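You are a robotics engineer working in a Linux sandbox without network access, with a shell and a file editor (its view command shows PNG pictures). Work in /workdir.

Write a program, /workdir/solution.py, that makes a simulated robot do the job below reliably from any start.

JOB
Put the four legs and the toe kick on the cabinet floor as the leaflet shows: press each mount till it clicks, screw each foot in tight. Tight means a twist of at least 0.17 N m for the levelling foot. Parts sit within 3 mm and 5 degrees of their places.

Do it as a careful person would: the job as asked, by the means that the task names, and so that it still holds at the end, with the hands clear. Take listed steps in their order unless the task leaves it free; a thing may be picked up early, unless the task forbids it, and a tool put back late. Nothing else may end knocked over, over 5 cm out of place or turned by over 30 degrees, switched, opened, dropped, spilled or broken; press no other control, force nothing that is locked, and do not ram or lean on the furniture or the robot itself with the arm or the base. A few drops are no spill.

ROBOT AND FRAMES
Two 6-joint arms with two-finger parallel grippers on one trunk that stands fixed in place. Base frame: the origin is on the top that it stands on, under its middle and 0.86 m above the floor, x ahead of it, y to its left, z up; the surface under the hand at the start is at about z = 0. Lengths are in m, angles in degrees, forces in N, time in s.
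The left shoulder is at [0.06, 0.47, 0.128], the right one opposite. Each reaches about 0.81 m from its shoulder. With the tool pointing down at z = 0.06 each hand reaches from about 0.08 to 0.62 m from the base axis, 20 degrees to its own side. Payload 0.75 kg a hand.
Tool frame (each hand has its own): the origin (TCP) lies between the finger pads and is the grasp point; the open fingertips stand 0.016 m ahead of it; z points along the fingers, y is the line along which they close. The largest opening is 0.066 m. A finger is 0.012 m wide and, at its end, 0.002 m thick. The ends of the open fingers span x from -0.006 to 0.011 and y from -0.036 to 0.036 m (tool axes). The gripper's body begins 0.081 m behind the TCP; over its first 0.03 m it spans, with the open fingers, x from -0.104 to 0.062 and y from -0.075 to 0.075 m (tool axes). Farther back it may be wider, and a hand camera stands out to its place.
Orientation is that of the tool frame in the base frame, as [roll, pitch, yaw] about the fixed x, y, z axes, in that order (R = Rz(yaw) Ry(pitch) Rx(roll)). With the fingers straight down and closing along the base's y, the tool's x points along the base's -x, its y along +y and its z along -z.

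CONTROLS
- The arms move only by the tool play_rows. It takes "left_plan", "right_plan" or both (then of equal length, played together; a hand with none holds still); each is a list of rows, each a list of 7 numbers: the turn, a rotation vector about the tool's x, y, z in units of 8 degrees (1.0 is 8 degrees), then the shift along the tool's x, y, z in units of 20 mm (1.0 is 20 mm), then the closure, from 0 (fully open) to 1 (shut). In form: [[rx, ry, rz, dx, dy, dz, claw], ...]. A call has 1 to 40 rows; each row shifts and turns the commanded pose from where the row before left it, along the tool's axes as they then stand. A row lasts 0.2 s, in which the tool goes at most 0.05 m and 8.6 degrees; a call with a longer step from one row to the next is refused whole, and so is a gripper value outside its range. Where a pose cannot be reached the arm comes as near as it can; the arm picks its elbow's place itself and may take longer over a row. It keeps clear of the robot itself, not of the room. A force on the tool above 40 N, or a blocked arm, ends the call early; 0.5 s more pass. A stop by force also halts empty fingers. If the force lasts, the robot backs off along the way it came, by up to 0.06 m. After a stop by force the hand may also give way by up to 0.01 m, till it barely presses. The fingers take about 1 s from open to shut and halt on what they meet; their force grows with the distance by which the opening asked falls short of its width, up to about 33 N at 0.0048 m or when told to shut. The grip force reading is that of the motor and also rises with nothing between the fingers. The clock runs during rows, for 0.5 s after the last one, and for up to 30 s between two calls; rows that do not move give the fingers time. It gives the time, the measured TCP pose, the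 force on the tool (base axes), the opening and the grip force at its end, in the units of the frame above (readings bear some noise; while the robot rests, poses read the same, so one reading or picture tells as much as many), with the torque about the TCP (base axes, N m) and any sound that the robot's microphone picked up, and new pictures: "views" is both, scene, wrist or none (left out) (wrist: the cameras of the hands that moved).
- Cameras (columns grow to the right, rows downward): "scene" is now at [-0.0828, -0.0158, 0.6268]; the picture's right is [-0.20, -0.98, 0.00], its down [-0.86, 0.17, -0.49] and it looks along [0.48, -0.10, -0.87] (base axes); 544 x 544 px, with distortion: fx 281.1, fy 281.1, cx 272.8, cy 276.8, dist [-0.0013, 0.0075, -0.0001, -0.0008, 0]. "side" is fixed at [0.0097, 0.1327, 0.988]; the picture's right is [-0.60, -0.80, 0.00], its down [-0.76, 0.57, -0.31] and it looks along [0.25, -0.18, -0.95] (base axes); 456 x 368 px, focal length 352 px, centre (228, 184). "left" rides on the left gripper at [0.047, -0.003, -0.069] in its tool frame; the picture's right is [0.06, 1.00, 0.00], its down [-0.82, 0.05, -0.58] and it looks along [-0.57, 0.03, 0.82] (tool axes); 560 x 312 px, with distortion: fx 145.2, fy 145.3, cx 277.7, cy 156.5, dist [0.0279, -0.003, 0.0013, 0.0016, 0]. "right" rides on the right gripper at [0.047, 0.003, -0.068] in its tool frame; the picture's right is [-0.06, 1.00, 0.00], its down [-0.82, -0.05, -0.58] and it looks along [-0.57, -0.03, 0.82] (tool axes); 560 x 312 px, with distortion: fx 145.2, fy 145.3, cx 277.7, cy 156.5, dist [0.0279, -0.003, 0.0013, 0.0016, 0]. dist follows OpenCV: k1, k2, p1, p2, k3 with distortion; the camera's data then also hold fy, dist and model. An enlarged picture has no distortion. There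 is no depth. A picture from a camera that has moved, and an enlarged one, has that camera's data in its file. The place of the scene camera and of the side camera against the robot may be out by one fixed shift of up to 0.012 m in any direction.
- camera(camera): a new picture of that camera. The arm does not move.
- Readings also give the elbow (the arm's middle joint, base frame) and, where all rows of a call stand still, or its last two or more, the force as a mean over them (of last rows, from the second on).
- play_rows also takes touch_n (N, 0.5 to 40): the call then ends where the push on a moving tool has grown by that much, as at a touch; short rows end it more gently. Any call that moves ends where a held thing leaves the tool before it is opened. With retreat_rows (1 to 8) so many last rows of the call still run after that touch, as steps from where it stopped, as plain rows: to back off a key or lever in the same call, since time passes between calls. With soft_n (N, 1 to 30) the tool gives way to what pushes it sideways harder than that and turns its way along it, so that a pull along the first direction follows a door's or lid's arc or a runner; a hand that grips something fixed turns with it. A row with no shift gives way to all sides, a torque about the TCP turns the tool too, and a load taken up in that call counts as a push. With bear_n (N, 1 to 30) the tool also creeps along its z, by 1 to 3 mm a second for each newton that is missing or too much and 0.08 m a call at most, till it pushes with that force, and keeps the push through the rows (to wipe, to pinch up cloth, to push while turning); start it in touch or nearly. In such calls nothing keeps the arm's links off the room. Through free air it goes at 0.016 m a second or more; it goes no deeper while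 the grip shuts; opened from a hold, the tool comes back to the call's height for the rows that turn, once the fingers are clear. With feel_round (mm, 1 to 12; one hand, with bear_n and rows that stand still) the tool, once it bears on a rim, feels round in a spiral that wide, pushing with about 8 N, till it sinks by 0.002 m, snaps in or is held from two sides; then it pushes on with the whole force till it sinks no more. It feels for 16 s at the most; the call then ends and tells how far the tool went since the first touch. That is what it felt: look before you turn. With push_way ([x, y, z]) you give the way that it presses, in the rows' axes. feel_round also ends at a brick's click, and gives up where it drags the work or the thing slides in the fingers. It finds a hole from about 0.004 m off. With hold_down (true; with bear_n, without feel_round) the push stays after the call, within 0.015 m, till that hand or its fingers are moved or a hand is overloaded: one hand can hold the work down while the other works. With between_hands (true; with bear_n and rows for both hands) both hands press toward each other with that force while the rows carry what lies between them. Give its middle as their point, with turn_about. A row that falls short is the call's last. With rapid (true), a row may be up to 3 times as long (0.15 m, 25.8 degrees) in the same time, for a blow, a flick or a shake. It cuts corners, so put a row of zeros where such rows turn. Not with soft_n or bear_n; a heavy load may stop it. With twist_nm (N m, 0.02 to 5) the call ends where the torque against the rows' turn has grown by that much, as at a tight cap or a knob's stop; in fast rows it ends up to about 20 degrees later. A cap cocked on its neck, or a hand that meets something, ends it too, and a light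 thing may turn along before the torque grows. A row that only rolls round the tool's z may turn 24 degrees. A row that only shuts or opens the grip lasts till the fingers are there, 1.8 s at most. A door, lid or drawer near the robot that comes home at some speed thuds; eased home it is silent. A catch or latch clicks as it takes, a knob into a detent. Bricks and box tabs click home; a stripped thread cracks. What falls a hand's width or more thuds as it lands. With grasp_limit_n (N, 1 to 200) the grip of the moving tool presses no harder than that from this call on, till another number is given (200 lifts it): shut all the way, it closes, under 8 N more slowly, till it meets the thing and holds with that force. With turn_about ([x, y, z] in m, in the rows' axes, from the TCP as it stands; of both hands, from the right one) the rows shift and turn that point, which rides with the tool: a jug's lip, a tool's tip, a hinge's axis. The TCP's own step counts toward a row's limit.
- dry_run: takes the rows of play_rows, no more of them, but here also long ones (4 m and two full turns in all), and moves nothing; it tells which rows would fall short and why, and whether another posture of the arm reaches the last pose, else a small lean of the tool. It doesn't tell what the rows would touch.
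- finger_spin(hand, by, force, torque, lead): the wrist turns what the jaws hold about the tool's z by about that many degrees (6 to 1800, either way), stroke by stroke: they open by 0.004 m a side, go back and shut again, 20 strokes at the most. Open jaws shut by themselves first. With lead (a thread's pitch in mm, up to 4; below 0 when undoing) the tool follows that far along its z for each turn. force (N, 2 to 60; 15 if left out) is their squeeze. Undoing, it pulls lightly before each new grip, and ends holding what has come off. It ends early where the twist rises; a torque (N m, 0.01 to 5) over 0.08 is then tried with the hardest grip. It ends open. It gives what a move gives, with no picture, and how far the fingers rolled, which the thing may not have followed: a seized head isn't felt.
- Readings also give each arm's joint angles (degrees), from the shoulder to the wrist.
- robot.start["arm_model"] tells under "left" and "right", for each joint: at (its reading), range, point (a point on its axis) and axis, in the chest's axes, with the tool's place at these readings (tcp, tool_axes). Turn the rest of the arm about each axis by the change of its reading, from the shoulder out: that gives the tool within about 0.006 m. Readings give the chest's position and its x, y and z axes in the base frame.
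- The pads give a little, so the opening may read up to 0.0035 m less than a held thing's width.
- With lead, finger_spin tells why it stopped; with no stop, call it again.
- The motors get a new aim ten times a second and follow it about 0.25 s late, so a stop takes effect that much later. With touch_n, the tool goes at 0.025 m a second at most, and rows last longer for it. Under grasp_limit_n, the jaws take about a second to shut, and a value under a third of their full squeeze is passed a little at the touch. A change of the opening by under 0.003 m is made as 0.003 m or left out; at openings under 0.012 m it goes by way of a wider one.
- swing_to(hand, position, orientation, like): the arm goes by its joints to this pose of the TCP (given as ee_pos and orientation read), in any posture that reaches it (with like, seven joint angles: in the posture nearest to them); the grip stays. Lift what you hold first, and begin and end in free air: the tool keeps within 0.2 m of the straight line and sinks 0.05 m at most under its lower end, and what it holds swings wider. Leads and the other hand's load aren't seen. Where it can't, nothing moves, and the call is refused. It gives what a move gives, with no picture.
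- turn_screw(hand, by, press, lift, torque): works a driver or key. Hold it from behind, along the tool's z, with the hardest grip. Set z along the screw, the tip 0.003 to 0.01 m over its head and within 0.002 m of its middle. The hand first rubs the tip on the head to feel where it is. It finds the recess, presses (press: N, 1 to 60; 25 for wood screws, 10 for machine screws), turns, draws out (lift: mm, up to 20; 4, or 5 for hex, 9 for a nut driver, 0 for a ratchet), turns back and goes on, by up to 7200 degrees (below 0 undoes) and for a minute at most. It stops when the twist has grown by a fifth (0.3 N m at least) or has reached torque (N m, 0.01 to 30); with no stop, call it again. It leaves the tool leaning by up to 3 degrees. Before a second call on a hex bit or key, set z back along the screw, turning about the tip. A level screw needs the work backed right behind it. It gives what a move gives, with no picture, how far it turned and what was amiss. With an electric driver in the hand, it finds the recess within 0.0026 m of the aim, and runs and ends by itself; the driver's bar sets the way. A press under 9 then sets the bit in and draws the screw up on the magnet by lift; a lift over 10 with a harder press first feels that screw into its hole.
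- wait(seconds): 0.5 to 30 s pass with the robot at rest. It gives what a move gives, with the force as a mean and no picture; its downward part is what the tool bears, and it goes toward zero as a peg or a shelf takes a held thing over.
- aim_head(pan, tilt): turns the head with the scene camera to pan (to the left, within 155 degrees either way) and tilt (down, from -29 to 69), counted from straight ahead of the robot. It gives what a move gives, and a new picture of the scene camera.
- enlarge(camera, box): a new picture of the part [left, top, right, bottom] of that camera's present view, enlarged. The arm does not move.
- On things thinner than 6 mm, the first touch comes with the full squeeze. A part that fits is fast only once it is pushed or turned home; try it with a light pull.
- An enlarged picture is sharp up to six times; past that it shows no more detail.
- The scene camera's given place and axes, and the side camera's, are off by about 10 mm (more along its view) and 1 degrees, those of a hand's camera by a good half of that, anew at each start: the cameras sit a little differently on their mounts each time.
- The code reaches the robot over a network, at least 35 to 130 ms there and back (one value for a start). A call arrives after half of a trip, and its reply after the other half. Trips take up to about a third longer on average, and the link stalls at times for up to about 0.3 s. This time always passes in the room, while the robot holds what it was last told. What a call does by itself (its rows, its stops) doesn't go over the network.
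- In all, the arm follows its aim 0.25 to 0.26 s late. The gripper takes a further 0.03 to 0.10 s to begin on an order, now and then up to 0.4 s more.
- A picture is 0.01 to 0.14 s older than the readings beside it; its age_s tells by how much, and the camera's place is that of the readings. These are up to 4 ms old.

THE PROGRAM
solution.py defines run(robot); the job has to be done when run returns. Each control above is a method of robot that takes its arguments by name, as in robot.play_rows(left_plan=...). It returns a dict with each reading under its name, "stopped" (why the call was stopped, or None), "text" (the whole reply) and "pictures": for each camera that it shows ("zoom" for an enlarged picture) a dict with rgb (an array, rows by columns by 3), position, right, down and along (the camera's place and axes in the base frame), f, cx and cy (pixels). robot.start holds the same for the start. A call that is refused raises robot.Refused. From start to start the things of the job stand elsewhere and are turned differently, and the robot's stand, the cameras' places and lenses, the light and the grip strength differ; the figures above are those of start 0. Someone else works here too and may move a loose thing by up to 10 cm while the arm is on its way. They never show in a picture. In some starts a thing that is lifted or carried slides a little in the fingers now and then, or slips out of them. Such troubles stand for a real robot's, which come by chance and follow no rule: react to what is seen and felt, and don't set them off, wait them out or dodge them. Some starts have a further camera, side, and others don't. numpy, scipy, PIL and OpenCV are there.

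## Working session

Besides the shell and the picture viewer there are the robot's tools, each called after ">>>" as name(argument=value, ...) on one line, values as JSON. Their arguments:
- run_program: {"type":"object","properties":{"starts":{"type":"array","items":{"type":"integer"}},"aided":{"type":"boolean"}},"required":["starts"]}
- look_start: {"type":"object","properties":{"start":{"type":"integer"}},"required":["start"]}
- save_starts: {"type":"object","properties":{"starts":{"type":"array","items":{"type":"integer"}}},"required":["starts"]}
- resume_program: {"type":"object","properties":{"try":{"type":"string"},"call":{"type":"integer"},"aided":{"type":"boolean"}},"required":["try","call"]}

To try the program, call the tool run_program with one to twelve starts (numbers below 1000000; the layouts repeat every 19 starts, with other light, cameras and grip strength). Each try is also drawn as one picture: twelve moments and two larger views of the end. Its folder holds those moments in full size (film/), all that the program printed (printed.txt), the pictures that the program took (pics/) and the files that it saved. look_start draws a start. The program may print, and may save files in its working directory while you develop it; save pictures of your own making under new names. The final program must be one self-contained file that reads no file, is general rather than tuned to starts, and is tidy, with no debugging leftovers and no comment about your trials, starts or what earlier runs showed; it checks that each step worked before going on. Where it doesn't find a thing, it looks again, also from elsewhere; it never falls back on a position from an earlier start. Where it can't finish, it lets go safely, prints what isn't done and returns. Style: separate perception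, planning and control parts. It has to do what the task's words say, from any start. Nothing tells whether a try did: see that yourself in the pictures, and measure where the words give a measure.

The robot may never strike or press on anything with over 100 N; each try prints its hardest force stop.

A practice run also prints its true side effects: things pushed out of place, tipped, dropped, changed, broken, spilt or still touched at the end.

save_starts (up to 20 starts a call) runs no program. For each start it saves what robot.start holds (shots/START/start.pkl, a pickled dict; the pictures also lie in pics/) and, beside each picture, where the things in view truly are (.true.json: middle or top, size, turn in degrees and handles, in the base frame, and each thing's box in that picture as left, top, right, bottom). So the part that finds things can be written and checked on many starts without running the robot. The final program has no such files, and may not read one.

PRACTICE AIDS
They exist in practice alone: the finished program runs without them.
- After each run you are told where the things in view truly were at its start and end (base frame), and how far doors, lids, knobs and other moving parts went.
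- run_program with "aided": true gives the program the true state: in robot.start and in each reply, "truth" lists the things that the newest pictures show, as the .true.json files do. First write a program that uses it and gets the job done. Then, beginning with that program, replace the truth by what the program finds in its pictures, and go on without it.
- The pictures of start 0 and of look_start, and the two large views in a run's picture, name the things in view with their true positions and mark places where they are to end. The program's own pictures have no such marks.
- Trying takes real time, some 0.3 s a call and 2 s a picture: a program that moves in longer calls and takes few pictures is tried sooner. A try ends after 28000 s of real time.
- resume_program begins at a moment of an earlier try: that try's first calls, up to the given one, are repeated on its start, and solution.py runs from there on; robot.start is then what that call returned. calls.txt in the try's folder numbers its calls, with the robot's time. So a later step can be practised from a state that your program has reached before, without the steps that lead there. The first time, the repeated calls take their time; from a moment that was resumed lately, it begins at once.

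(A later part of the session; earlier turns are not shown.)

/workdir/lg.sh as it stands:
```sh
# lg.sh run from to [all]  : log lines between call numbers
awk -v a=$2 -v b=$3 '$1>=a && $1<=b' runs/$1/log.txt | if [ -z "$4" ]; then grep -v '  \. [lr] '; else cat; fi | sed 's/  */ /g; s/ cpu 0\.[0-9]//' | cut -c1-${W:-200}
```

>>> run_program(starts=[3,4,5,6,8,9,10,12,13,15,17,18], aided=true)

```text
start 3: the program ran to its end; ended at 1161 s after 903 calls; force stops 0; side effects: none; picture: runs/031_start3/film.png
truly, at the start (base frame, m): cabinet floor panel middle [0.291, 0.06, 0.023], turned -90.0 degrees; leg tube middle [0.478, 0.264, 0.054], turned -90.0 degrees; leg tube middle [0.266, -0.121, 0.054], turned 114.0 degrees; leg tube middle [0.323, 0.334, 0.054], turned -80.0 degrees; leg tube middle [0.359, -0.179, 0.054], turned -54.0 degrees; toe kick middle [0.462, 0.06, 0.054], turned -90.0 degrees; leg mount middle [0.17, 0.29, 0.034], turned -55.0 degrees; levelling foot middle [0.419, 0.257, 0.032], turned -90.0 degrees; leg mount middle [0.147, -0.19, 0.02], turned -104.0 degrees; levelling foot middle [0.419, -0.137, 0.032], turned -90.0 degrees; leg mount middle [0.293, 0.251, 0.034], turned 1.0 degrees; levelling foot middle [0.473, 0.318, 0.032], turned -90.0 degrees; leg mount middle [0.257, -0.198, 0.035], turned -90.0 degrees; levelling foot middle [0.519, -0.195, 0.021], turned -155.0 degrees; plinth legs kit board middle [0.335, 0.06, 0.018], turned -90.0 degrees; cup hinge middle [0.57, 0.435, 0.022], turned -95.0 degrees
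truly, at the end (base frame, m): cabinet floor panel middle [0.292, 0.061, 0.023], turned -90.0 degrees; leg tube middle [0.337, 0.161, 0.078], turned -53.0 degrees; leg tube middle [0.337, -0.039, 0.078], turned 121.0 degrees; leg tube middle [0.211, 0.16, 0.078], turned -77.0 degrees; leg tube middle [0.213, -0.04, 0.078], turned -47.0 degrees; toe kick middle [0.352, 0.061, 0.072], turned -90.0 degrees; leg mount middle [0.337, 0.161, 0.041], turned -59.0 degrees; levelling foot middle [0.337, 0.161, 0.114], turned -56.0 degrees; leg mount middle [0.337, -0.039, 0.041], turned -146.0 degrees; levelling foot middle [0.213, -0.039, 0.115], turned -72.0 degrees; leg mount middle [0.212, 0.16, 0.041], turned -38.0 degrees; levelling foot middle [0.211, 0.16, 0.114], turned -82.0 degrees; leg mount middle [0.212, -0.04, 0.041], turned -73.0 degrees; levelling foot middle [0.337, -0.039, 0.114], turned -153.0 degrees; bored cabinet door middle [0.325, 0.65, 0.01], turned -90.0 degrees; cup hinge middle [0.57, 0.435, 0.022], turned -95.0 degrees
Trouble: the cabinet floor is not where it was.
Trouble: the foot is not in its seat.
mount: done
tube: done
toe kick: done
foot: done

start 4: the program ran to its end; ended at 1175 s after 942 calls; force stops 0; side effects: none; picture: runs/031_start4/film.png
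truly, at the start (base frame, m): cabinet floor panel middle [0.291, 0.01, 0.023], turned -90.0 degrees; leg tube middle [0.318, 0.242, 0.054], turned -175.0 degrees; leg tube middle [0.33, -0.207, 0.054], turned -113.0 degrees; leg tube middle [0.268, 0.183, 0.054], turned 70.0 degrees; leg tube middle [0.386, -0.255, 0.054], turned 100.0 degrees; toe kick middle [0.462, 0.01, 0.054], turned -90.0 degrees; leg mount middle [0.15, 0.216, 0.02], turned 49.0 degrees; levelling foot middle [0.419, 0.207, 0.032], turned -90.0 degrees; leg mount middle [0.167, -0.253, 0.034], turned 147.0 degrees; levelling foot middle [0.419, -0.187, 0.032], turned -90.0 degrees; leg mount middle [0.257, 0.268, 0.035], turned -90.0 degrees; levelling foot middle [0.465, 0.33, 0.017], turned 128.0 degrees; leg mount middle [0.257, -0.248, 0.035], turned -90.0 degrees; levelling foot middle [0.473, -0.248, 0.032], turned -90.0 degrees; plinth legs kit board middle [0.335, 0.01, 0.018], turned -90.0 degrees; plinth legs leaflet middle [0.633, -0.014, 0.133], turned -91.0 degrees
truly, at the end (base frame, m): cabinet floor panel middle [0.293, 0.01, 0.023], turned -90.0 degrees; leg tube middle [0.213, 0.111, 0.078], turned -109.0 degrees; leg tube middle [0.338, -0.09, 0.078], turned 28.0 degrees; leg tube middle [0.338, 0.11, 0.078], turned 78.0 degrees; leg tube middle [0.213, -0.09, 0.078], turned -158.0 degrees; toe kick middle [0.353, 0.01, 0.072], turned -90.0 degrees; leg mount middle [0.213, 0.111, 0.041], turned 56.0 degrees; levelling foot middle [0.213, 0.111, 0.114], turned -24.0 degrees; leg mount middle [0.213, -0.089, 0.041], turned 137.0 degrees; levelling foot middle [0.338, -0.09, 0.114], turned 53.0 degrees; leg mount middle [0.338, 0.11, 0.041], turned -117.0 degrees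; levelling foot middle [0.338, 0.11, 0.114], turned 15.0 degrees; leg mount middle [0.338, -0.09, 0.041], turned -105.0 degrees; levelling foot middle [0.213, -0.09, 0.114], turned 20.0 degrees; bored cabinet door middle [0.325, 0.6, 0.01], turned -90.0 degrees; cup hinge middle [0.567, 0.458, 0.022], turned -92.0 degrees
Trouble: no grasp of the foot was found.
mount: done
tube: done
toe kick: done
foot: done

start 5: the program ran to its end; ended at 1169 s after 929 calls; force stops 0; side effects: none; picture: runs/031_start5/film.png
truly, at the start (base frame, m): cabinet floor panel middle [0.228, 0.022, 0.023], turned 81.0 degrees; leg tube middle [0.34, 0.224, 0.054], turned 113.0 degrees; leg tube middle [0.325, -0.192, 0.054], turned -40.0 degrees; leg tube middle [0.366, 0.27, 0.054], turned -92.0 degrees; leg tube middle [0.317, -0.259, 0.054], turned -91.0 degrees; toe kick middle [0.453, 0.008, 0.054], turned -92.0 degrees; leg mount middle [0.17, 0.238, 0.034], turned -69.0 degrees; levelling foot middle [0.418, 0.207, 0.032], turned -92.0 degrees; leg mount middle [0.186, -0.179, 0.035], turned -92.0 degrees; levelling foot middle [0.402, -0.187, 0.032], turned -92.0 degrees; leg mount middle [0.258, 0.274, 0.035], turned -92.0 degrees; levelling foot middle [0.474, 0.265, 0.032], turned -92.0 degrees; leg mount middle [0.238, -0.242, 0.035], turned -92.0 degrees; levelling foot middle [0.454, -0.25, 0.032], turned -92.0 degrees; plinth legs kit board middle [0.326, 0.013, 0.018], turned -92.0 degrees; plinth legs leaflet middle [0.635, 0.01, 0.133], turned -90.0 degrees
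truly, at the end (base frame, m): cabinet floor panel middle [0.228, 0.023, 0.023], turned 80.0 degrees; leg tube middle [0.324, 0.108, 0.078], turned 104.0 degrees; leg tube middle [0.291, -0.089, 0.078], turned 100.0 degrees; leg tube middle [0.201, 0.13, 0.078], turned 95.0 degrees; leg tube middle [0.167, -0.068, 0.078], turned -17.0 degrees; toe kick middle [0.17, 0.034, 0.072], turned 80.0 degrees; leg mount middle [0.201, 0.129, 0.041], turned -97.0 degrees; levelling foot middle [0.201, 0.13, 0.114], turned 48.0 degrees; leg mount middle [0.167, -0.068, 0.041], turned -102.0 degrees; levelling foot middle [0.291, -0.089, 0.114], turned 44.0 degrees; leg mount middle [0.324, 0.108, 0.041], turned -105.0 degrees; levelling foot middle [0.324, 0.108, 0.114], turned -123.0 degrees; leg mount middle [0.291, -0.089, 0.041], turned -92.0 degrees; levelling foot middle [0.167, -0.068, 0.114], turned 10.0 degrees; bored cabinet door middle [0.325, 0.6, 0.01], turned -90.0 degrees; cup hinge middle [0.567, 0.458, 0.022], turned -92.0 degrees
Trouble: the seat of the toe kick cannot be made out.
mount: done
tube: done
toe kick: done
foot: done

start 6: the program ran to its end; ended at 1349 s after 958 calls; force stops 0; side effects: none; picture: runs/031_start6/film.png
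truly, at the start (base frame, m): cabinet floor panel middle [0.279, 0.008, 0.023], turned -92.0 degrees; leg tube middle [0.323, 0.184, 0.054], turned 103.0 degrees; leg tube middle [0.281, -0.172, 0.054], turned -8.0 degrees; leg tube middle [0.388, 0.249, 0.054], turned 139.0 degrees; leg tube middle [0.345, -0.253, 0.054], turned -92.0 degrees; toe kick middle [0.45, 0.002, 0.054], turned -92.0 degrees; leg mount middle [0.224, 0.205, 0.034], turned 82.0 degrees; levelling foot middle [0.457, 0.221, 0.031], turned -14.0 degrees; leg mount middle [0.155, -0.253, 0.034], turned -100.0 degrees; levelling foot middle [0.401, -0.193, 0.032], turned -92.0 degrees; leg mount middle [0.271, 0.291, 0.036], turned -19.0 degrees; levelling foot middle [0.452, 0.338, 0.017], turned -4.0 degrees; leg mount middle [0.28, -0.257, 0.034], turned 50.0 degrees; levelling foot middle [0.506, -0.282, 0.017], turned 16.0 degrees; plinth legs kit board middle [0.323, 0.006, 0.018], turned -92.0 degrees; plinth legs leaflet middle [0.624, 0.01, 0.133], turned -90.0 degrees
truly, at the end (base frame, m): cabinet floor panel middle [0.28, 0.007, 0.023], turned -92.0 degrees; leg tube middle [0.328, 0.106, 0.078], turned 101.0 degrees; leg tube middle [0.321, -0.094, 0.078], turned 53.0 degrees; leg tube middle [0.203, 0.11, 0.078], turned 170.0 degrees; leg tube middle [0.196, -0.09, 0.078], turned -63.0 degrees; toe kick middle [0.339, 0.005, 0.072], turned -92.0 degrees; leg mount middle [0.203, 0.11, 0.041], turned 59.0 degrees; levelling foot middle [0.328, 0.106, 0.114], turned -65.0 degrees; leg mount middle [0.196, -0.09, 0.041], turned -102.0 degrees; levelling foot middle [0.321, -0.094, 0.114], turned -22.0 degrees; leg mount middle [0.328, 0.106, 0.041], turned -33.0 degrees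; levelling foot middle [0.203, 0.11, 0.114], turned -134.0 degrees; leg mount middle [0.321, -0.094, 0.041], turned 48.0 degrees; levelling foot middle [0.506, -0.282, 0.017], turned 16.0 degrees; bored cabinet door middle [0.325, 0.6, 0.01], turned -90.0 degrees; cup hinge middle [0.567, 0.458, 0.022], turned -92.0 degrees
Trouble: the foot is not where it was.
Trouble: the foot is not where it was.
Trouble: the foot is not where it was.
Trouble: the right arm did not get where it should.
Trouble: the right arm did not get where it should.
Trouble: the right arm did not get where it should.
Trouble: the right arm did not get where it should.
Trouble: the right arm did not get where it should.
Trouble: the right arm did not get where it should.
Trouble: the right arm did not get where it should.
mount: done
tube: done
toe kick: done
foot: 1 not fitted

start 8: the program ran to its end; ended at 1078 s after 874 calls; force stops 0; side effects: none; picture: runs/031_start8/film.png
truly, at the start (base frame, m): cabinet floor panel middle [0.283, 0.06, 0.023], turned -91.0 degrees; leg tube middle [0.339, 0.246, 0.054], turned 85.0 degrees; leg tube middle [0.337, -0.123, 0.054], turned 48.0 degrees; leg tube middle [0.357, 0.334, 0.054], turned -172.0 degrees; leg tube middle [0.268, -0.116, 0.054], turned 175.0 degrees; toe kick middle [0.455, 0.056, 0.054], turned -91.0 degrees; leg mount middle [0.2, 0.258, 0.035], turned -91.0 degrees; levelling foot middle [0.415, 0.254, 0.032], turned -91.0 degrees; leg mount middle [0.158, -0.179, 0.034], turned 156.0 degrees; levelling foot middle [0.385, -0.198, 0.03], turned -86.0 degrees; leg mount middle [0.255, 0.318, 0.035], turned -91.0 degrees; levelling foot middle [0.498, 0.325, 0.032], turned -158.0 degrees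; leg mount middle [0.244, -0.198, 0.035], turned -91.0 degrees; levelling foot middle [0.488, -0.203, 0.031], turned -7.0 degrees; plinth legs kit board middle [0.327, 0.059, 0.018], turned -91.0 degrees; plinth legs leaflet middle [0.635, 0.06, 0.133], turned -90.0 degrees
truly, at the end (base frame, m): cabinet floor panel middle [0.283, 0.06, 0.023], turned -91.0 degrees; leg tube middle [0.331, 0.159, 0.078], turned -52.0 degrees; leg tube middle [0.326, -0.041, 0.078], turned -84.0 degrees; leg tube middle [0.205, 0.162, 0.078], turned 92.0 degrees; leg tube middle [0.201, -0.038, 0.078], turned 178.0 degrees; toe kick middle [0.343, 0.059, 0.072], turned -91.0 degrees; leg mount middle [0.33, 0.159, 0.041], turned -96.0 degrees; levelling foot middle [0.331, 0.159, 0.114], turned 135.0 degrees; leg mount middle [0.201, -0.038, 0.041], turned 154.0 degrees; levelling foot middle [0.201, -0.038, 0.114], turned -75.0 degrees; leg mount middle [0.205, 0.162, 0.041], turned -147.0 degrees; levelling foot middle [0.205, 0.162, 0.114], turned 108.0 degrees; leg mount middle [0.326, -0.041, 0.041], turned -93.0 degrees; levelling foot middle [0.326, -0.041, 0.114], turned -161.0 degrees; bored cabinet door middle [0.325, 0.65, 0.01], turned -90.0 degrees; cup hinge middle [0.57, 0.435, 0.022], turned -95.0 degrees
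mount: done
tube: done
toe kick: done
foot: done

start 9: the program ran to its end; ended at 712 s after 564 calls; force stops 0; side effects: none; picture: runs/031_start9/film.png
truly, at the start (base frame, m): cabinet floor panel middle [0.216, 0.028, 0.023], turned 178.0 degrees; leg tube middle [0.441, 0.111, 0.054], turned 173.0 degrees; leg tube middle [0.515, -0.135, 0.054], turned -48.0 degrees; leg tube middle [0.584, 0.24, 0.042], turned -68.0 degrees; leg tube middle [0.412, 0.035, 0.054], turned 11.0 degrees; toe kick middle [0.512, 0.06, 0.054], turned -90.0 degrees; leg mount middle [0.26, 0.206, 0.034], turned 71.0 degrees; levelling foot middle [0.436, 0.248, 0.031], turned -107.0 degrees; leg mount middle [0.218, -0.19, 0.034], turned -54.0 degrees; levelling foot middle [0.424, -0.112, 0.03], turned 31.0 degrees; leg mount middle [0.351, 0.335, 0.034], turned -119.0 degrees; levelling foot middle [0.499, 0.386, 0.017], turned 138.0 degrees; leg mount middle [0.406, -0.207, 0.034], turned -80.0 degrees; levelling foot middle [0.523, -0.198, 0.032], turned -90.0 degrees; plinth legs kit board middle [0.385, 0.06, 0.018], turned -90.0 degrees; plinth legs leaflet middle [0.685, 0.06, 0.133], turned -90.0 degrees
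truly, at the end (base frame, m): cabinet floor panel middle [0.315, 0.106, 0.023], turned 178.0 degrees; leg tube middle [0.218, 0.189, 0.078], turned 164.0 degrees; leg tube middle [0.214, 0.064, 0.078], turned -16.0 degrees; leg tube middle [0.586, 0.24, 0.04], turned -66.0 degrees; leg tube middle [0.418, 0.183, 0.078], turned 37.0 degrees; toe kick middle [0.513, 0.06, 0.054], turned -90.0 degrees; leg mount middle [0.417, 0.183, 0.04], turned 65.0 degrees; levelling foot middle [0.422, 0.3, 0.03], turned -111.0 degrees; leg mount middle [0.414, 0.058, 0.04], turned -58.0 degrees; levelling foot middle [0.424, -0.112, 0.03], turned 31.0 degrees; leg mount middle [0.218, 0.189, 0.04], turned -134.0 degrees; levelling foot middle [0.499, 0.386, 0.017], turned 138.0 degrees; leg mount middle [0.214, 0.064, 0.04], turned -52.0 degrees; levelling foot middle [0.523, -0.198, 0.031], turned -90.0 degrees; bored cabinet door middle [0.375, 0.65, 0.01], turned -90.0 degrees
Trouble: the tube is not where it was.
Trouble: the tube is not where it was.
Trouble: the tube is not where it was.
Trouble: the tube is not where it was.
Trouble: the tube is not where it was.
Trouble: the tube is not where it was.
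Trouble: the tube is not where it was.
Trouble: the tube is not where it was.
Trouble: the tube is not where it was.
mount: done
tube: 1 not fitted
toe kick: 1 not fitted
foot: 4 not fitted

start 10: the program ran to its end; ended at 1416 s after 1091 calls; force stops 0; side effects: none; picture: runs/031_start10/film.png
truly, at the start (base frame, m): cabinet floor panel middle [0.273, 0.06, 0.023], turned 90.0 degrees; leg tube middle [0.453, 0.009, 0.054], turned 107.0 degrees; leg tube middle [0.381, -0.137, 0.054], turned 99.0 degrees; leg tube middle [0.431, 0.09, 0.054], turned 158.0 degrees; leg tube middle [0.219, -0.21, 0.054], turned -136.0 degrees; toe kick middle [0.512, 0.06, 0.054], turned -90.0 degrees; leg mount middle [0.19, 0.241, 0.02], turned 97.0 degrees; levelling foot middle [0.469, 0.257, 0.032], turned -90.0 degrees; leg mount middle [0.173, -0.118, 0.026], turned 118.0 degrees; levelling foot middle [0.469, -0.137, 0.032], turned -90.0 degrees; leg mount middle [0.322, 0.343, 0.036], turned 126.0 degrees; levelling foot middle [0.569, 0.312, 0.023], turned -115.0 degrees; leg mount middle [0.307, -0.198, 0.035], turned -90.0 degrees; levelling foot middle [0.523, -0.198, 0.032], turned -90.0 degrees; plinth legs kit board middle [0.385, 0.06, 0.018], turned -90.0 degrees; plinth legs leaflet middle [0.678, 0.052, 0.133], turned -91.0 degrees
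truly, at the end (base frame, m): cabinet floor panel middle [0.274, 0.06, 0.023], turned 90.0 degrees; leg tube middle [0.229, 0.16, 0.078], turned -34.0 degrees; leg tube middle [0.354, -0.04, 0.078], turned 23.0 degrees; leg tube middle [0.355, 0.159, 0.079], turned 72.0 degrees; leg tube middle [0.229, -0.041, 0.078], turned -109.0 degrees; toe kick middle [0.215, 0.059, 0.072], turned 90.0 degrees; leg mount middle [0.354, 0.16, 0.041], turned 127.0 degrees; levelling foot middle [0.355, 0.158, 0.115], turned 174.0 degrees; leg mount middle [0.354, -0.04, 0.041], turned -169.0 degrees; levelling foot middle [0.354, -0.04, 0.114], turned -164.0 degrees; leg mount middle [0.229, 0.159, 0.041], turned 65.0 degrees; levelling foot middle [0.229, 0.16, 0.114], turned 87.0 degrees; leg mount middle [0.229, -0.041, 0.041], turned -71.0 degrees; levelling foot middle [0.229, -0.041, 0.114], turned 9.0 degrees; bored cabinet door middle [0.375, 0.65, 0.01], turned -90.0 degrees
Trouble: the seat of the toe kick cannot be made out.
mount: done
tube: done
toe kick: done
foot: done

start 12: the program ran to its end; ended at 1133 s after 893 calls; force stops 0; side effects: none; picture: runs/031_start12/film.png
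truly, at the start (base frame, m): cabinet floor panel middle [0.287, 0.014, 0.023], turned -91.0 degrees; leg tube middle [0.485, 0.195, 0.054], turned 31.0 degrees; leg tube middle [0.232, -0.18, 0.054], turned 44.0 degrees; leg tube middle [0.35, 0.263, 0.054], turned -147.0 degrees; leg tube middle [0.496, -0.184, 0.054], turned 99.0 degrees; toe kick middle [0.458, 0.012, 0.054], turned -91.0 degrees; leg mount middle [0.146, 0.26, 0.02], turned -117.0 degrees; levelling foot middle [0.417, 0.21, 0.032], turned -91.0 degrees; leg mount middle [0.161, -0.236, 0.034], turned 94.0 degrees; levelling foot middle [0.412, -0.184, 0.032], turned -91.0 degrees; leg mount middle [0.279, 0.221, 0.034], turned -24.0 degrees; levelling foot middle [0.472, 0.27, 0.032], turned -91.0 degrees; leg mount middle [0.25, -0.243, 0.035], turned -91.0 degrees; levelling foot middle [0.512, -0.252, 0.022], turned -87.0 degrees; plinth legs kit board middle [0.331, 0.014, 0.018], turned -91.0 degrees; plinth legs leaflet middle [0.633, 0.04, 0.133], turned -91.0 degrees
truly, at the end (base frame, m): cabinet floor panel middle [0.287, 0.015, 0.023], turned -91.0 degrees; leg tube middle [0.334, 0.114, 0.078], turned 176.0 degrees; leg tube middle [0.205, -0.084, 0.078], turned 164.0 degrees; leg tube middle [0.209, 0.116, 0.078], turned 159.0 degrees; leg tube middle [0.33, -0.086, 0.078], turned 114.0 degrees; toe kick middle [0.347, 0.013, 0.072], turned -91.0 degrees; leg mount middle [0.334, 0.114, 0.041], turned -74.0 degrees; levelling foot middle [0.209, 0.116, 0.114], turned -147.0 degrees; leg mount middle [0.205, -0.084, 0.041], turned 73.0 degrees; levelling foot middle [0.331, -0.086, 0.115], turned -83.0 degrees; leg mount middle [0.209, 0.116, 0.041], turned -44.0 degrees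; levelling foot middle [0.334, 0.114, 0.114], turned 9.0 degrees; leg mount middle [0.33, -0.086, 0.041], turned -94.0 degrees; levelling foot middle [0.205, -0.084, 0.114], turned -38.0 degrees; bored cabinet door middle [0.325, 0.6, 0.01], turned -90.0 degrees; cup hinge middle [0.567, 0.458, 0.022], turned -92.0 degrees
mount: done
tube: done
toe kick: done
foot: done

start 13: the program ran to its end; ended at 1274 s after 978 calls; force stops 0; side effects: none; picture: runs/031_start13/film.png
truly, at the start (base frame, m): cabinet floor panel middle [0.291, 0.01, 0.023], turned -90.0 degrees; leg tube middle [0.361, 0.198, 0.054], turned -88.0 degrees; leg tube middle [0.357, -0.193, 0.054], turned -73.0 degrees; leg tube middle [0.4, 0.273, 0.054], turned -108.0 degrees; leg tube middle [0.119, -0.254, 0.015], turned 95.0 degrees; toe kick middle [0.459, 0.019, 0.054], turned 89.0 degrees; leg mount middle [0.184, 0.327, 0.025], turned 138.0 degrees; levelling foot middle [0.419, 0.207, 0.032], turned -90.0 degrees; leg mount middle [0.236, -0.208, 0.035], turned 58.0 degrees; levelling foot middle [0.419, -0.187, 0.032], turned -90.0 degrees; leg mount middle [0.284, 0.292, 0.036], turned 99.0 degrees; levelling foot middle [0.494, 0.213, 0.03], turned -75.0 degrees; leg mount middle [0.362, -0.261, 0.034], turned -79.0 degrees; levelling foot middle [0.441, -0.271, 0.031], turned 19.0 degrees; plinth legs kit board middle [0.335, 0.01, 0.018], turned -90.0 degrees; plinth legs leaflet middle [0.635, 0.01, 0.133], turned -90.0 degrees
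truly, at the end (base frame, m): cabinet floor panel middle [0.292, 0.009, 0.023], turned -90.0 degrees; leg tube middle [0.337, 0.109, 0.078], turned 77.0 degrees; leg tube middle [0.211, -0.091, 0.078], turned -114.0 degrees; leg tube middle [0.212, 0.109, 0.078], turned -90.0 degrees; leg tube middle [0.336, -0.091, 0.078], turned 138.0 degrees; toe kick middle [0.351, 0.008, 0.072], turned -90.0 degrees; leg mount middle [0.337, 0.109, 0.041], turned 65.0 degrees; levelling foot middle [0.212, 0.109, 0.114], turned -72.0 degrees; leg mount middle [0.211, -0.091, 0.041], turned 55.0 degrees; levelling foot middle [0.336, -0.091, 0.114], turned -97.0 degrees; leg mount middle [0.212, 0.109, 0.041], turned 52.0 degrees; levelling foot middle [0.337, 0.109, 0.114], turned 131.0 degrees; leg mount middle [0.336, -0.091, 0.041], turned -88.0 degrees; levelling foot middle [0.211, -0.091, 0.114], turned -28.0 degrees; bored cabinet door middle [0.325, 0.6, 0.01], turned -90.0 degrees; cup hinge middle [0.567, 0.458, 0.022], turned -92.0 degrees
mount: done
tube: done
toe kick: done
foot: done

start 15: the program ran to its end; ended at 1269 s after 979 calls; force stops 1, the hardest at 40 N; side effects: none; picture: runs/031_start15/film.png
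truly, at the start (base frame, m): cabinet floor panel middle [0.291, -0.04, 0.023], turned -90.0 degrees; leg tube middle [0.287, 0.152, 0.054], turned 133.0 degrees; leg tube middle [0.486, -0.239, 0.054], turned -74.0 degrees; leg tube middle [0.365, 0.218, 0.054], turned -90.0 degrees; leg tube middle [0.318, -0.313, 0.054], turned -117.0 degrees; toe kick middle [0.462, -0.04, 0.054], turned -90.0 degrees; leg mount middle [0.146, 0.192, 0.02], turned -155.0 degrees; levelling foot middle [0.419, 0.157, 0.032], turned -90.0 degrees; leg mount middle [0.18, -0.281, 0.034], turned -178.0 degrees; levelling foot middle [0.419, -0.237, 0.032], turned -90.0 degrees; leg mount middle [0.276, 0.295, 0.02], turned -69.0 degrees; levelling foot middle [0.519, 0.215, 0.023], turned 145.0 degrees; leg mount middle [0.257, -0.298, 0.035], turned -90.0 degrees; levelling foot middle [0.491, -0.324, 0.033], turned -30.0 degrees; plinth legs kit board middle [0.335, -0.04, 0.018], turned -90.0 degrees; plinth legs leaflet middle [0.635, -0.04, 0.133], turned -90.0 degrees
truly, at the end (base frame, m): cabinet floor panel middle [0.285, -0.041, 0.023], turned -91.0 degrees; leg tube middle [0.333, 0.058, 0.078], turned 136.0 degrees; leg tube middle [0.328, -0.142, 0.078], turned 21.0 degrees; leg tube middle [0.208, 0.06, 0.079], turned 108.0 degrees; leg tube middle [0.202, -0.138, 0.078], turned 144.0 degrees; toe kick middle [0.345, -0.042, 0.072], turned -91.0 degrees; leg mount middle [0.208, 0.061, 0.041], turned -166.0 degrees; levelling foot middle [0.208, 0.057, 0.115], turned 116.0 degrees; leg mount middle [0.203, -0.138, 0.041], turned 174.0 degrees; levelling foot middle [0.328, -0.142, 0.114], turned 0.0 degrees; leg mount middle [0.333, 0.058, 0.041], turned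 -76.0 degrees; levelling foot middle [0.524, 0.213, 0.017], turned 166.0 degrees; leg mount middle [0.327, -0.142, 0.041], turned -109.0 degrees; levelling foot middle [0.202, -0.138, 0.114], turned 145.0 degrees; bored cabinet door middle [0.325, 0.55, 0.01], turned -90.0 degrees; cup hinge middle [0.567, 0.408, 0.022], turned -92.0 degrees
Trouble: the right arm did not get where it should.
Trouble: the cabinet floor is not where it was.
Trouble: the foot is not in its seat.
Trouble: the foot is not in its seat.
Trouble: the foot is not in its seat.
Trouble: the foot is not in its seat.
Trouble: the foot is not in its seat.
Trouble: the foot is not where it was.
Trouble: the tube is not in its seat.
Trouble: the tube is not where it was.
Trouble: the tube is not where it was.
mount: done
tube: 1 not fitted
toe kick: done
foot: 2 not fitted

start 17: the program ran to its end; ended at 1373 s after 1028 calls; force stops 0; side effects: none; picture: runs/031_start17/film.png
truly, at the start (base frame, m): cabinet floor panel middle [0.341, -0.09, 0.023], turned -90.0 degrees; leg tube middle [0.349, 0.096, 0.054], turned 56.0 degrees; leg tube middle [0.396, -0.291, 0.054], turned 105.0 degrees; leg tube middle [0.529, 0.117, 0.054], turned 114.0 degrees; leg tube middle [0.415, -0.348, 0.054], turned -90.0 degrees; toe kick middle [0.512, -0.09, 0.054], turned -90.0 degrees; leg mount middle [0.253, 0.107, 0.035], turned -90.0 degrees; levelling foot middle [0.469, 0.107, 0.032], turned -90.0 degrees; leg mount middle [0.2, -0.296, 0.027], turned 44.0 degrees; levelling foot middle [0.469, -0.287, 0.032], turned -90.0 degrees; leg mount middle [0.321, 0.193, 0.036], turned -173.0 degrees; levelling foot middle [0.48, 0.19, 0.03], turned -84.0 degrees; leg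 mount middle [0.32, -0.319, 0.034], turned 67.0 degrees; levelling foot middle [0.552, -0.354, 0.031], turned 128.0 degrees; plinth legs kit board middle [0.385, -0.09, 0.018], turned -90.0 degrees; plinth legs leaflet middle [0.671, -0.075, 0.133], turned -90.0 degrees
truly, at the end (base frame, m): cabinet floor panel middle [0.317, -0.055, 0.023], turned -91.0 degrees; leg tube middle [0.237, 0.045, 0.078], turned 165.0 degrees; leg tube middle [0.36, -0.156, 0.078], turned 171.0 degrees; leg tube middle [0.362, 0.044, 0.078], turned 135.0 degrees; leg tube middle [0.235, -0.154, 0.078], turned -178.0 degrees; toe kick middle [0.376, -0.057, 0.072], turned -91.0 degrees; leg mount middle [0.238, 0.045, 0.04], turned -102.0 degrees; levelling foot middle [0.237, 0.045, 0.114], turned -48.0 degrees; leg mount middle [0.361, -0.156, 0.04], turned -65.0 degrees; levelling foot middle [0.36, -0.156, 0.114], turned -27.0 degrees; leg mount middle [0.363, 0.044, 0.04], turned 168.0 degrees; levelling foot middle [0.362, 0.044, 0.114], turned -85.0 degrees; leg mount middle [0.236, -0.155, 0.04], turned 72.0 degrees; levelling foot middle [0.235, -0.154, 0.114], turned 38.0 degrees; bored cabinet door middle [0.375, 0.5, 0.01], turned -90.0 degrees
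Trouble: the foot is not where it was.
mount: done
tube: done
toe kick: done
foot: done

start 18: the program ran to its end; ended at 368 s after 305 calls; force stops 0; side effects: none; picture: runs/031_start18/film.png
truly, at the start (base frame, m): cabinet floor panel middle [0.338, 0.07, 0.023], turned -89.0 degrees; leg tube middle [0.348, 0.297, 0.054], turned 174.0 degrees; leg tube middle [0.361, -0.127, 0.054], turned -89.0 degrees; leg tube middle [0.398, 0.337, 0.054], turned 86.0 degrees; leg tube middle [0.385, -0.178, 0.054], turned 123.0 degrees; toe kick middle [0.51, 0.073, 0.054], turned -89.0 degrees; leg mount middle [0.247, 0.265, 0.035], turned -89.0 degrees; levelling foot middle [0.463, 0.269, 0.032], turned -89.0 degrees; leg mount middle [0.183, -0.118, 0.025], turned 50.0 degrees; levelling foot middle [0.538, -0.114, 0.03], turned 101.0 degrees; leg mount middle [0.267, 0.349, 0.036], turned -97.0 degrees; levelling foot middle [0.512, 0.357, 0.033], turned -81.0 degrees; leg mount middle [0.308, -0.189, 0.035], turned -89.0 degrees; levelling foot middle [0.524, -0.185, 0.032], turned -89.0 degrees; plinth legs kit board middle [0.382, 0.071, 0.018], turned -89.0 degrees; cup hinge middle [0.62, 0.435, 0.022], turned -95.0 degrees
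truly, at the end (base frame, m): cabinet floor panel middle [0.331, 0.052, 0.023], turned -84.0 degrees; leg tube middle [0.348, 0.297, 0.054], turned 174.0 degrees; leg tube middle [0.361, -0.127, 0.054], turned -89.0 degrees; leg tube middle [0.398, 0.337, 0.054], turned 86.0 degrees; leg tube middle [0.385, -0.178, 0.054], turned 123.0 degrees; toe kick middle [0.51, 0.073, 0.054], turned -89.0 degrees; leg mount middle [0.366, 0.156, 0.041], turned -81.0 degrees; levelling foot middle [0.463, 0.269, 0.032], turned -89.0 degrees; leg mount middle [0.241, 0.33, 0.04], turned 119.0 degrees; levelling foot middle [0.538, -0.114, 0.03], turned 101.0 degrees; leg mount middle [0.241, 0.144, 0.041], turned -114.0 degrees; levelling foot middle [0.512, 0.357, 0.033], turned -78.0 degrees; leg mount middle [0.261, -0.055, 0.041], turned -69.0 degrees; levelling foot middle [0.524, -0.185, 0.032], turned -89.0 degrees; bored cabinet door middle [0.375, 0.65, 0.01], turned -90.0 degrees
Trouble: the mount is not where it was.
Trouble: the mount is not where it was.
Trouble: no grasp of the mount was found.
Trouble: no grasp of the mount was found.
Trouble: no grasp of the mount was found.
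Trouble: no grasp of the mount was found.
Trouble: no grasp of the mount was found.
Trouble: no grasp of the mount was found.
Trouble: no grasp of the mount was found.
mount: 1 not fitted
tube: 4 not fitted
toe kick: 1 not fitted
foot: 4 not fitted
```

```bash
cd /workdir; cp -r src src_031; W=165 sh lg.sh 031_start18 125 215 | grep -v "relax\|withdraw\|SEAT\| q 0\.\|approach\|grip " | head -80
```

```text
 130 168.9 LOC in_hand mount share 0.90/98 at [395.4 177.4 40.4] tilt 0.4 d [-0.1 0. 0.2] 0.9° TRUE [382. 171. 41.] tilt 0 yaw -86.0 err [13.4 6.4 -0.6]
 130 168.9 let_go left 0.062 
 133 173.4 check_seat left mount1 
 134 173.4 LOC at_panel panel share 0.94/85 at [352.7 77.4 31. ] tilt 0.0 d [ 0.4 0.8 -1. ] 0.0° TRUE [338. 70. 23.] tilt 0 yaw -89.0 err [14.7 7.4 -1. ]
 135 173.4 LOC at_placed mount share 0.90/120 at [395.7 178.2 39.2] tilt 0.5 d [ 0.1 -0.1 -1.1] 0.5° TRUE [382. 171. 41.] tilt 0 yaw -86.0 err [13.7 7.2 -1.8]
 135 173.4 == STEP mount home 2 placed 2
 135 173.4 pick [mount@[ 201. -111. 26.]/116°] [] 
 135 173.4 plan pick Move(10.5 left [ 181.8 -107.2 29. ]/26°/-7 62 [mount@[ 201. -111. 26.]/116° mount@[16. 0. 11.]/90°]) cpu 3.1
 138 186.2 LOC at_loose mount share 0.87/100 at [ 199.2 -112.4 26.3] tilt 111.3 d [-1.4 -1.5 0.1] 5.0° TRUE [ 183. -118. 25.] tilt 111 yaw 50.0 err [16.2 5.6 1.3]
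 138 186.2 plan pick Move(9.8 left [ 180.8 -108.1 30.6]/22°/-8 62 [mount@[ 199. -112. 26.]/111° mount@[16. 0. 11.]/90°]) cpu 3.4
 140 191.2 LOC at_loose mount share 0.89/101 at [ 199. -112.4 26.2] tilt 111.3 d [-0.2 0. -0.1] 0.1° TRUE [ 183. -118. 25.] tilt 111 yaw 50.0 err [16. 5.6 1.2]
 140 191.2 close_in left [ 180.5 -108.1 30.5]/22°/-8 
 149 201.5 LOC in_hand mount share 0.91/98 at [ 196.4 -109.8 82.5] tilt 110.3 d [-1.7 0.8 0.5] 0.8° TRUE [ 181. -115. 82.] tilt 110 yaw 53.0 err [15.4 5.2 0.5]
 149 201.5 == STEP mount home 2 placed 2
 149 201.5 deliver left [mount2] 
 149 201.5 plan put Move(7.7 left [251.8 317.8 43.5]/20°/60 62 None) cpu 1.9
 149 201.5 set_down left Move(7.7 left [251.8 317.8 43.5]/20°/60 62 None) 
 151 208.9 LOC in_hand mount share 0.92/101 at [262. 331. 88.3] tilt 109.4 d [0. 0.1 0.3] 0.1° TRUE [249. 326. 89.] tilt 109 yaw 130.0 err [13. 5. -0.7]
 154 212.6 press [251.6 317.8 43.2]/20°/60 5 
 157 215.6 let_go left 0.062 
 160 219.8 == STEP mount home 2 placed 2
 160 219.8 shift_panel 
 160 219.8 plan from_above Move(0.6 left [395.8 178.1 57.2]/0°/91 62 None)
 160 219.8 plan from_above Move(0.5 left [271.1 175.1 57.6]/0°/76 62 None)
 161 222.3 check_seat left mount3 
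 162 222.3 LOC at_panel panel share 0.95/178 at [352.4 77.8 31.8] tilt 0.1 d [-0.2 0.4 -0.2] 0.1° TRUE [338. 70. 23.] tilt 0 yaw -89.0 err [14.4 7.8 -0.2]
 163 222.3 LOC at_placed mount share 0.86/118 at [270.2 175.4 40.5] tilt 0.5 d [-0.1 -0.7 -0.1] 0.5° TRUE [257. 169. 41.] tilt 0 yaw -114.0 err [13.2 6.4 -0.5]
 164 224.1 close_in left [270.2 175.4 58.5]/0°/76 
 173 235.2 let_go left 0.062 
 176 239.4 take_stock mount 
 186 244.5 LOC panel_in panel share 0.99/239 at [345.9 59.2 31.9] tilt 0.0 d [ 8.4 4.9 -0.1] 0.0° TRUE [331. 52. 23.] tilt 0 yaw -84.0 err [14.9 7.2 -0.1]
 186 244.5 LOC lacks mount share 0.90/126 at [256.3 150.3 40.6] tilt 0.3 d [0.4 0.6 0. ] 0.7° TRUE [241. 144. 41.] tilt 0 yaw -114.0 err [15.3 6.3 -0.4]
 186 244.5 LOC lacks mount share 0.92/114 at [380.6 163.3 40.4] tilt 0.5 d [0.2 0.1 0.2] 0.3° TRUE [366. 156. 41.] tilt 0 yaw -81.0 err [14.6 7.3 -0.6]
 186 244.5 SEARCH cpu 3.2 panel [345.9 59.2 32. ]/179°/-84 TRUE [331. 52. 23.] tilt 0 yaw -84.0 err [14.9 7.2 0. ]
 186 244.5 == STEP mount home 2 placed 2
 186 244.5 pick [mount@[ 326. -182. 34.]/0° mount@[254. 336. 42.]/138°] [mount0 mount2] 
 186 244.5 plan pick Move(1.7 right [ 326.2 -181.8 51.7]/0°/-119 62 [mount@[ 326. -182. 34.]/0° mount@[ 0. 0. 18.]/179°])
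 188 255.0 LOC at_loose mount share 0.93/132 at [ 326.7 -180.2 35.6] tilt 0.2 d [0.6 1.5 1.8] 0.2° TRUE [ 308. -189. 35.] tilt 0 yaw -89.0 err [18.7 8.8 0.6]
 188 255.0 plan pick Move(1.0 right [ 326.7 -180.2 53.6]/0°/-134 62 [mount@[ 327. -180. 36.]/0° mount@[ 0. 0. 18.]/179°])
 190 257.1 LOC at_loose mount share 0.93/124 at [ 327.1 -180. 35.6] tilt 0.3 d [0.4 0.3 0.1] 0.3° TRUE [ 308. -189. 35.] tilt 0 yaw -89.0 err [19.1 9. 0.6]
 190 257.1 close_in right [ 327.1 -179.9 53.6]/0°/-134 
 196 264.5 LOC in_hand mount share 0.90/101 at [ 327.6 -179.9 98.9] tilt 0.1 d [-0.7 -0.4 -0.4] 0.3° TRUE [ 309. -188. 98.] tilt 1 yaw -89.0 err [18.6 8.1 0.9]
 196 264.5 == STEP mount home 2 placed 2
 196 264.5 deliver right [mount0 mount2] 
 196 264.5 plan put Move(0.4 right [277.2 -48. 59.4]/0°/-114 62 mount2)
 196 264.5 insert right Move(0.4 right [277.2 -48. 59.4]/0°/-114 62 mount2) 
 196 264.5 line_up right mount2 [277.2 -48. 59.4]/0°/-114 
 199 268.1 LOC at_panel panel share 0.86/118 at [347.2 59.7 31.4] tilt 0.0 d [ 1.3 0.5 -0.6] 0.0° TRUE [331. 52. 23.] tilt 0 yaw -84.0 err [16.2 7.7 -0.6]
 200 268.1 LOC in_hand mount share 0.88/97 at [292.7 -18. 65. ] tilt 0.5 d [ 0.1 0.1 -0.3] 0.1° TRUE [276. -26. 65.] tilt 0 yaw -69.0 err [16.7 8. 0. ]
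 202 270.1 LOC in_hand mount share 0.92/101 at [276.8 -48.2 64.7] tilt 0.5 d [-0. 0. -0.] 0.1° TRUE [260. -56. 65.] tilt 0 yaw -69.0 err [16.8 7.8 -0.3]
 209 277.2 press [278.1 -47.3 59. ]/0°/-114 27 None 
```

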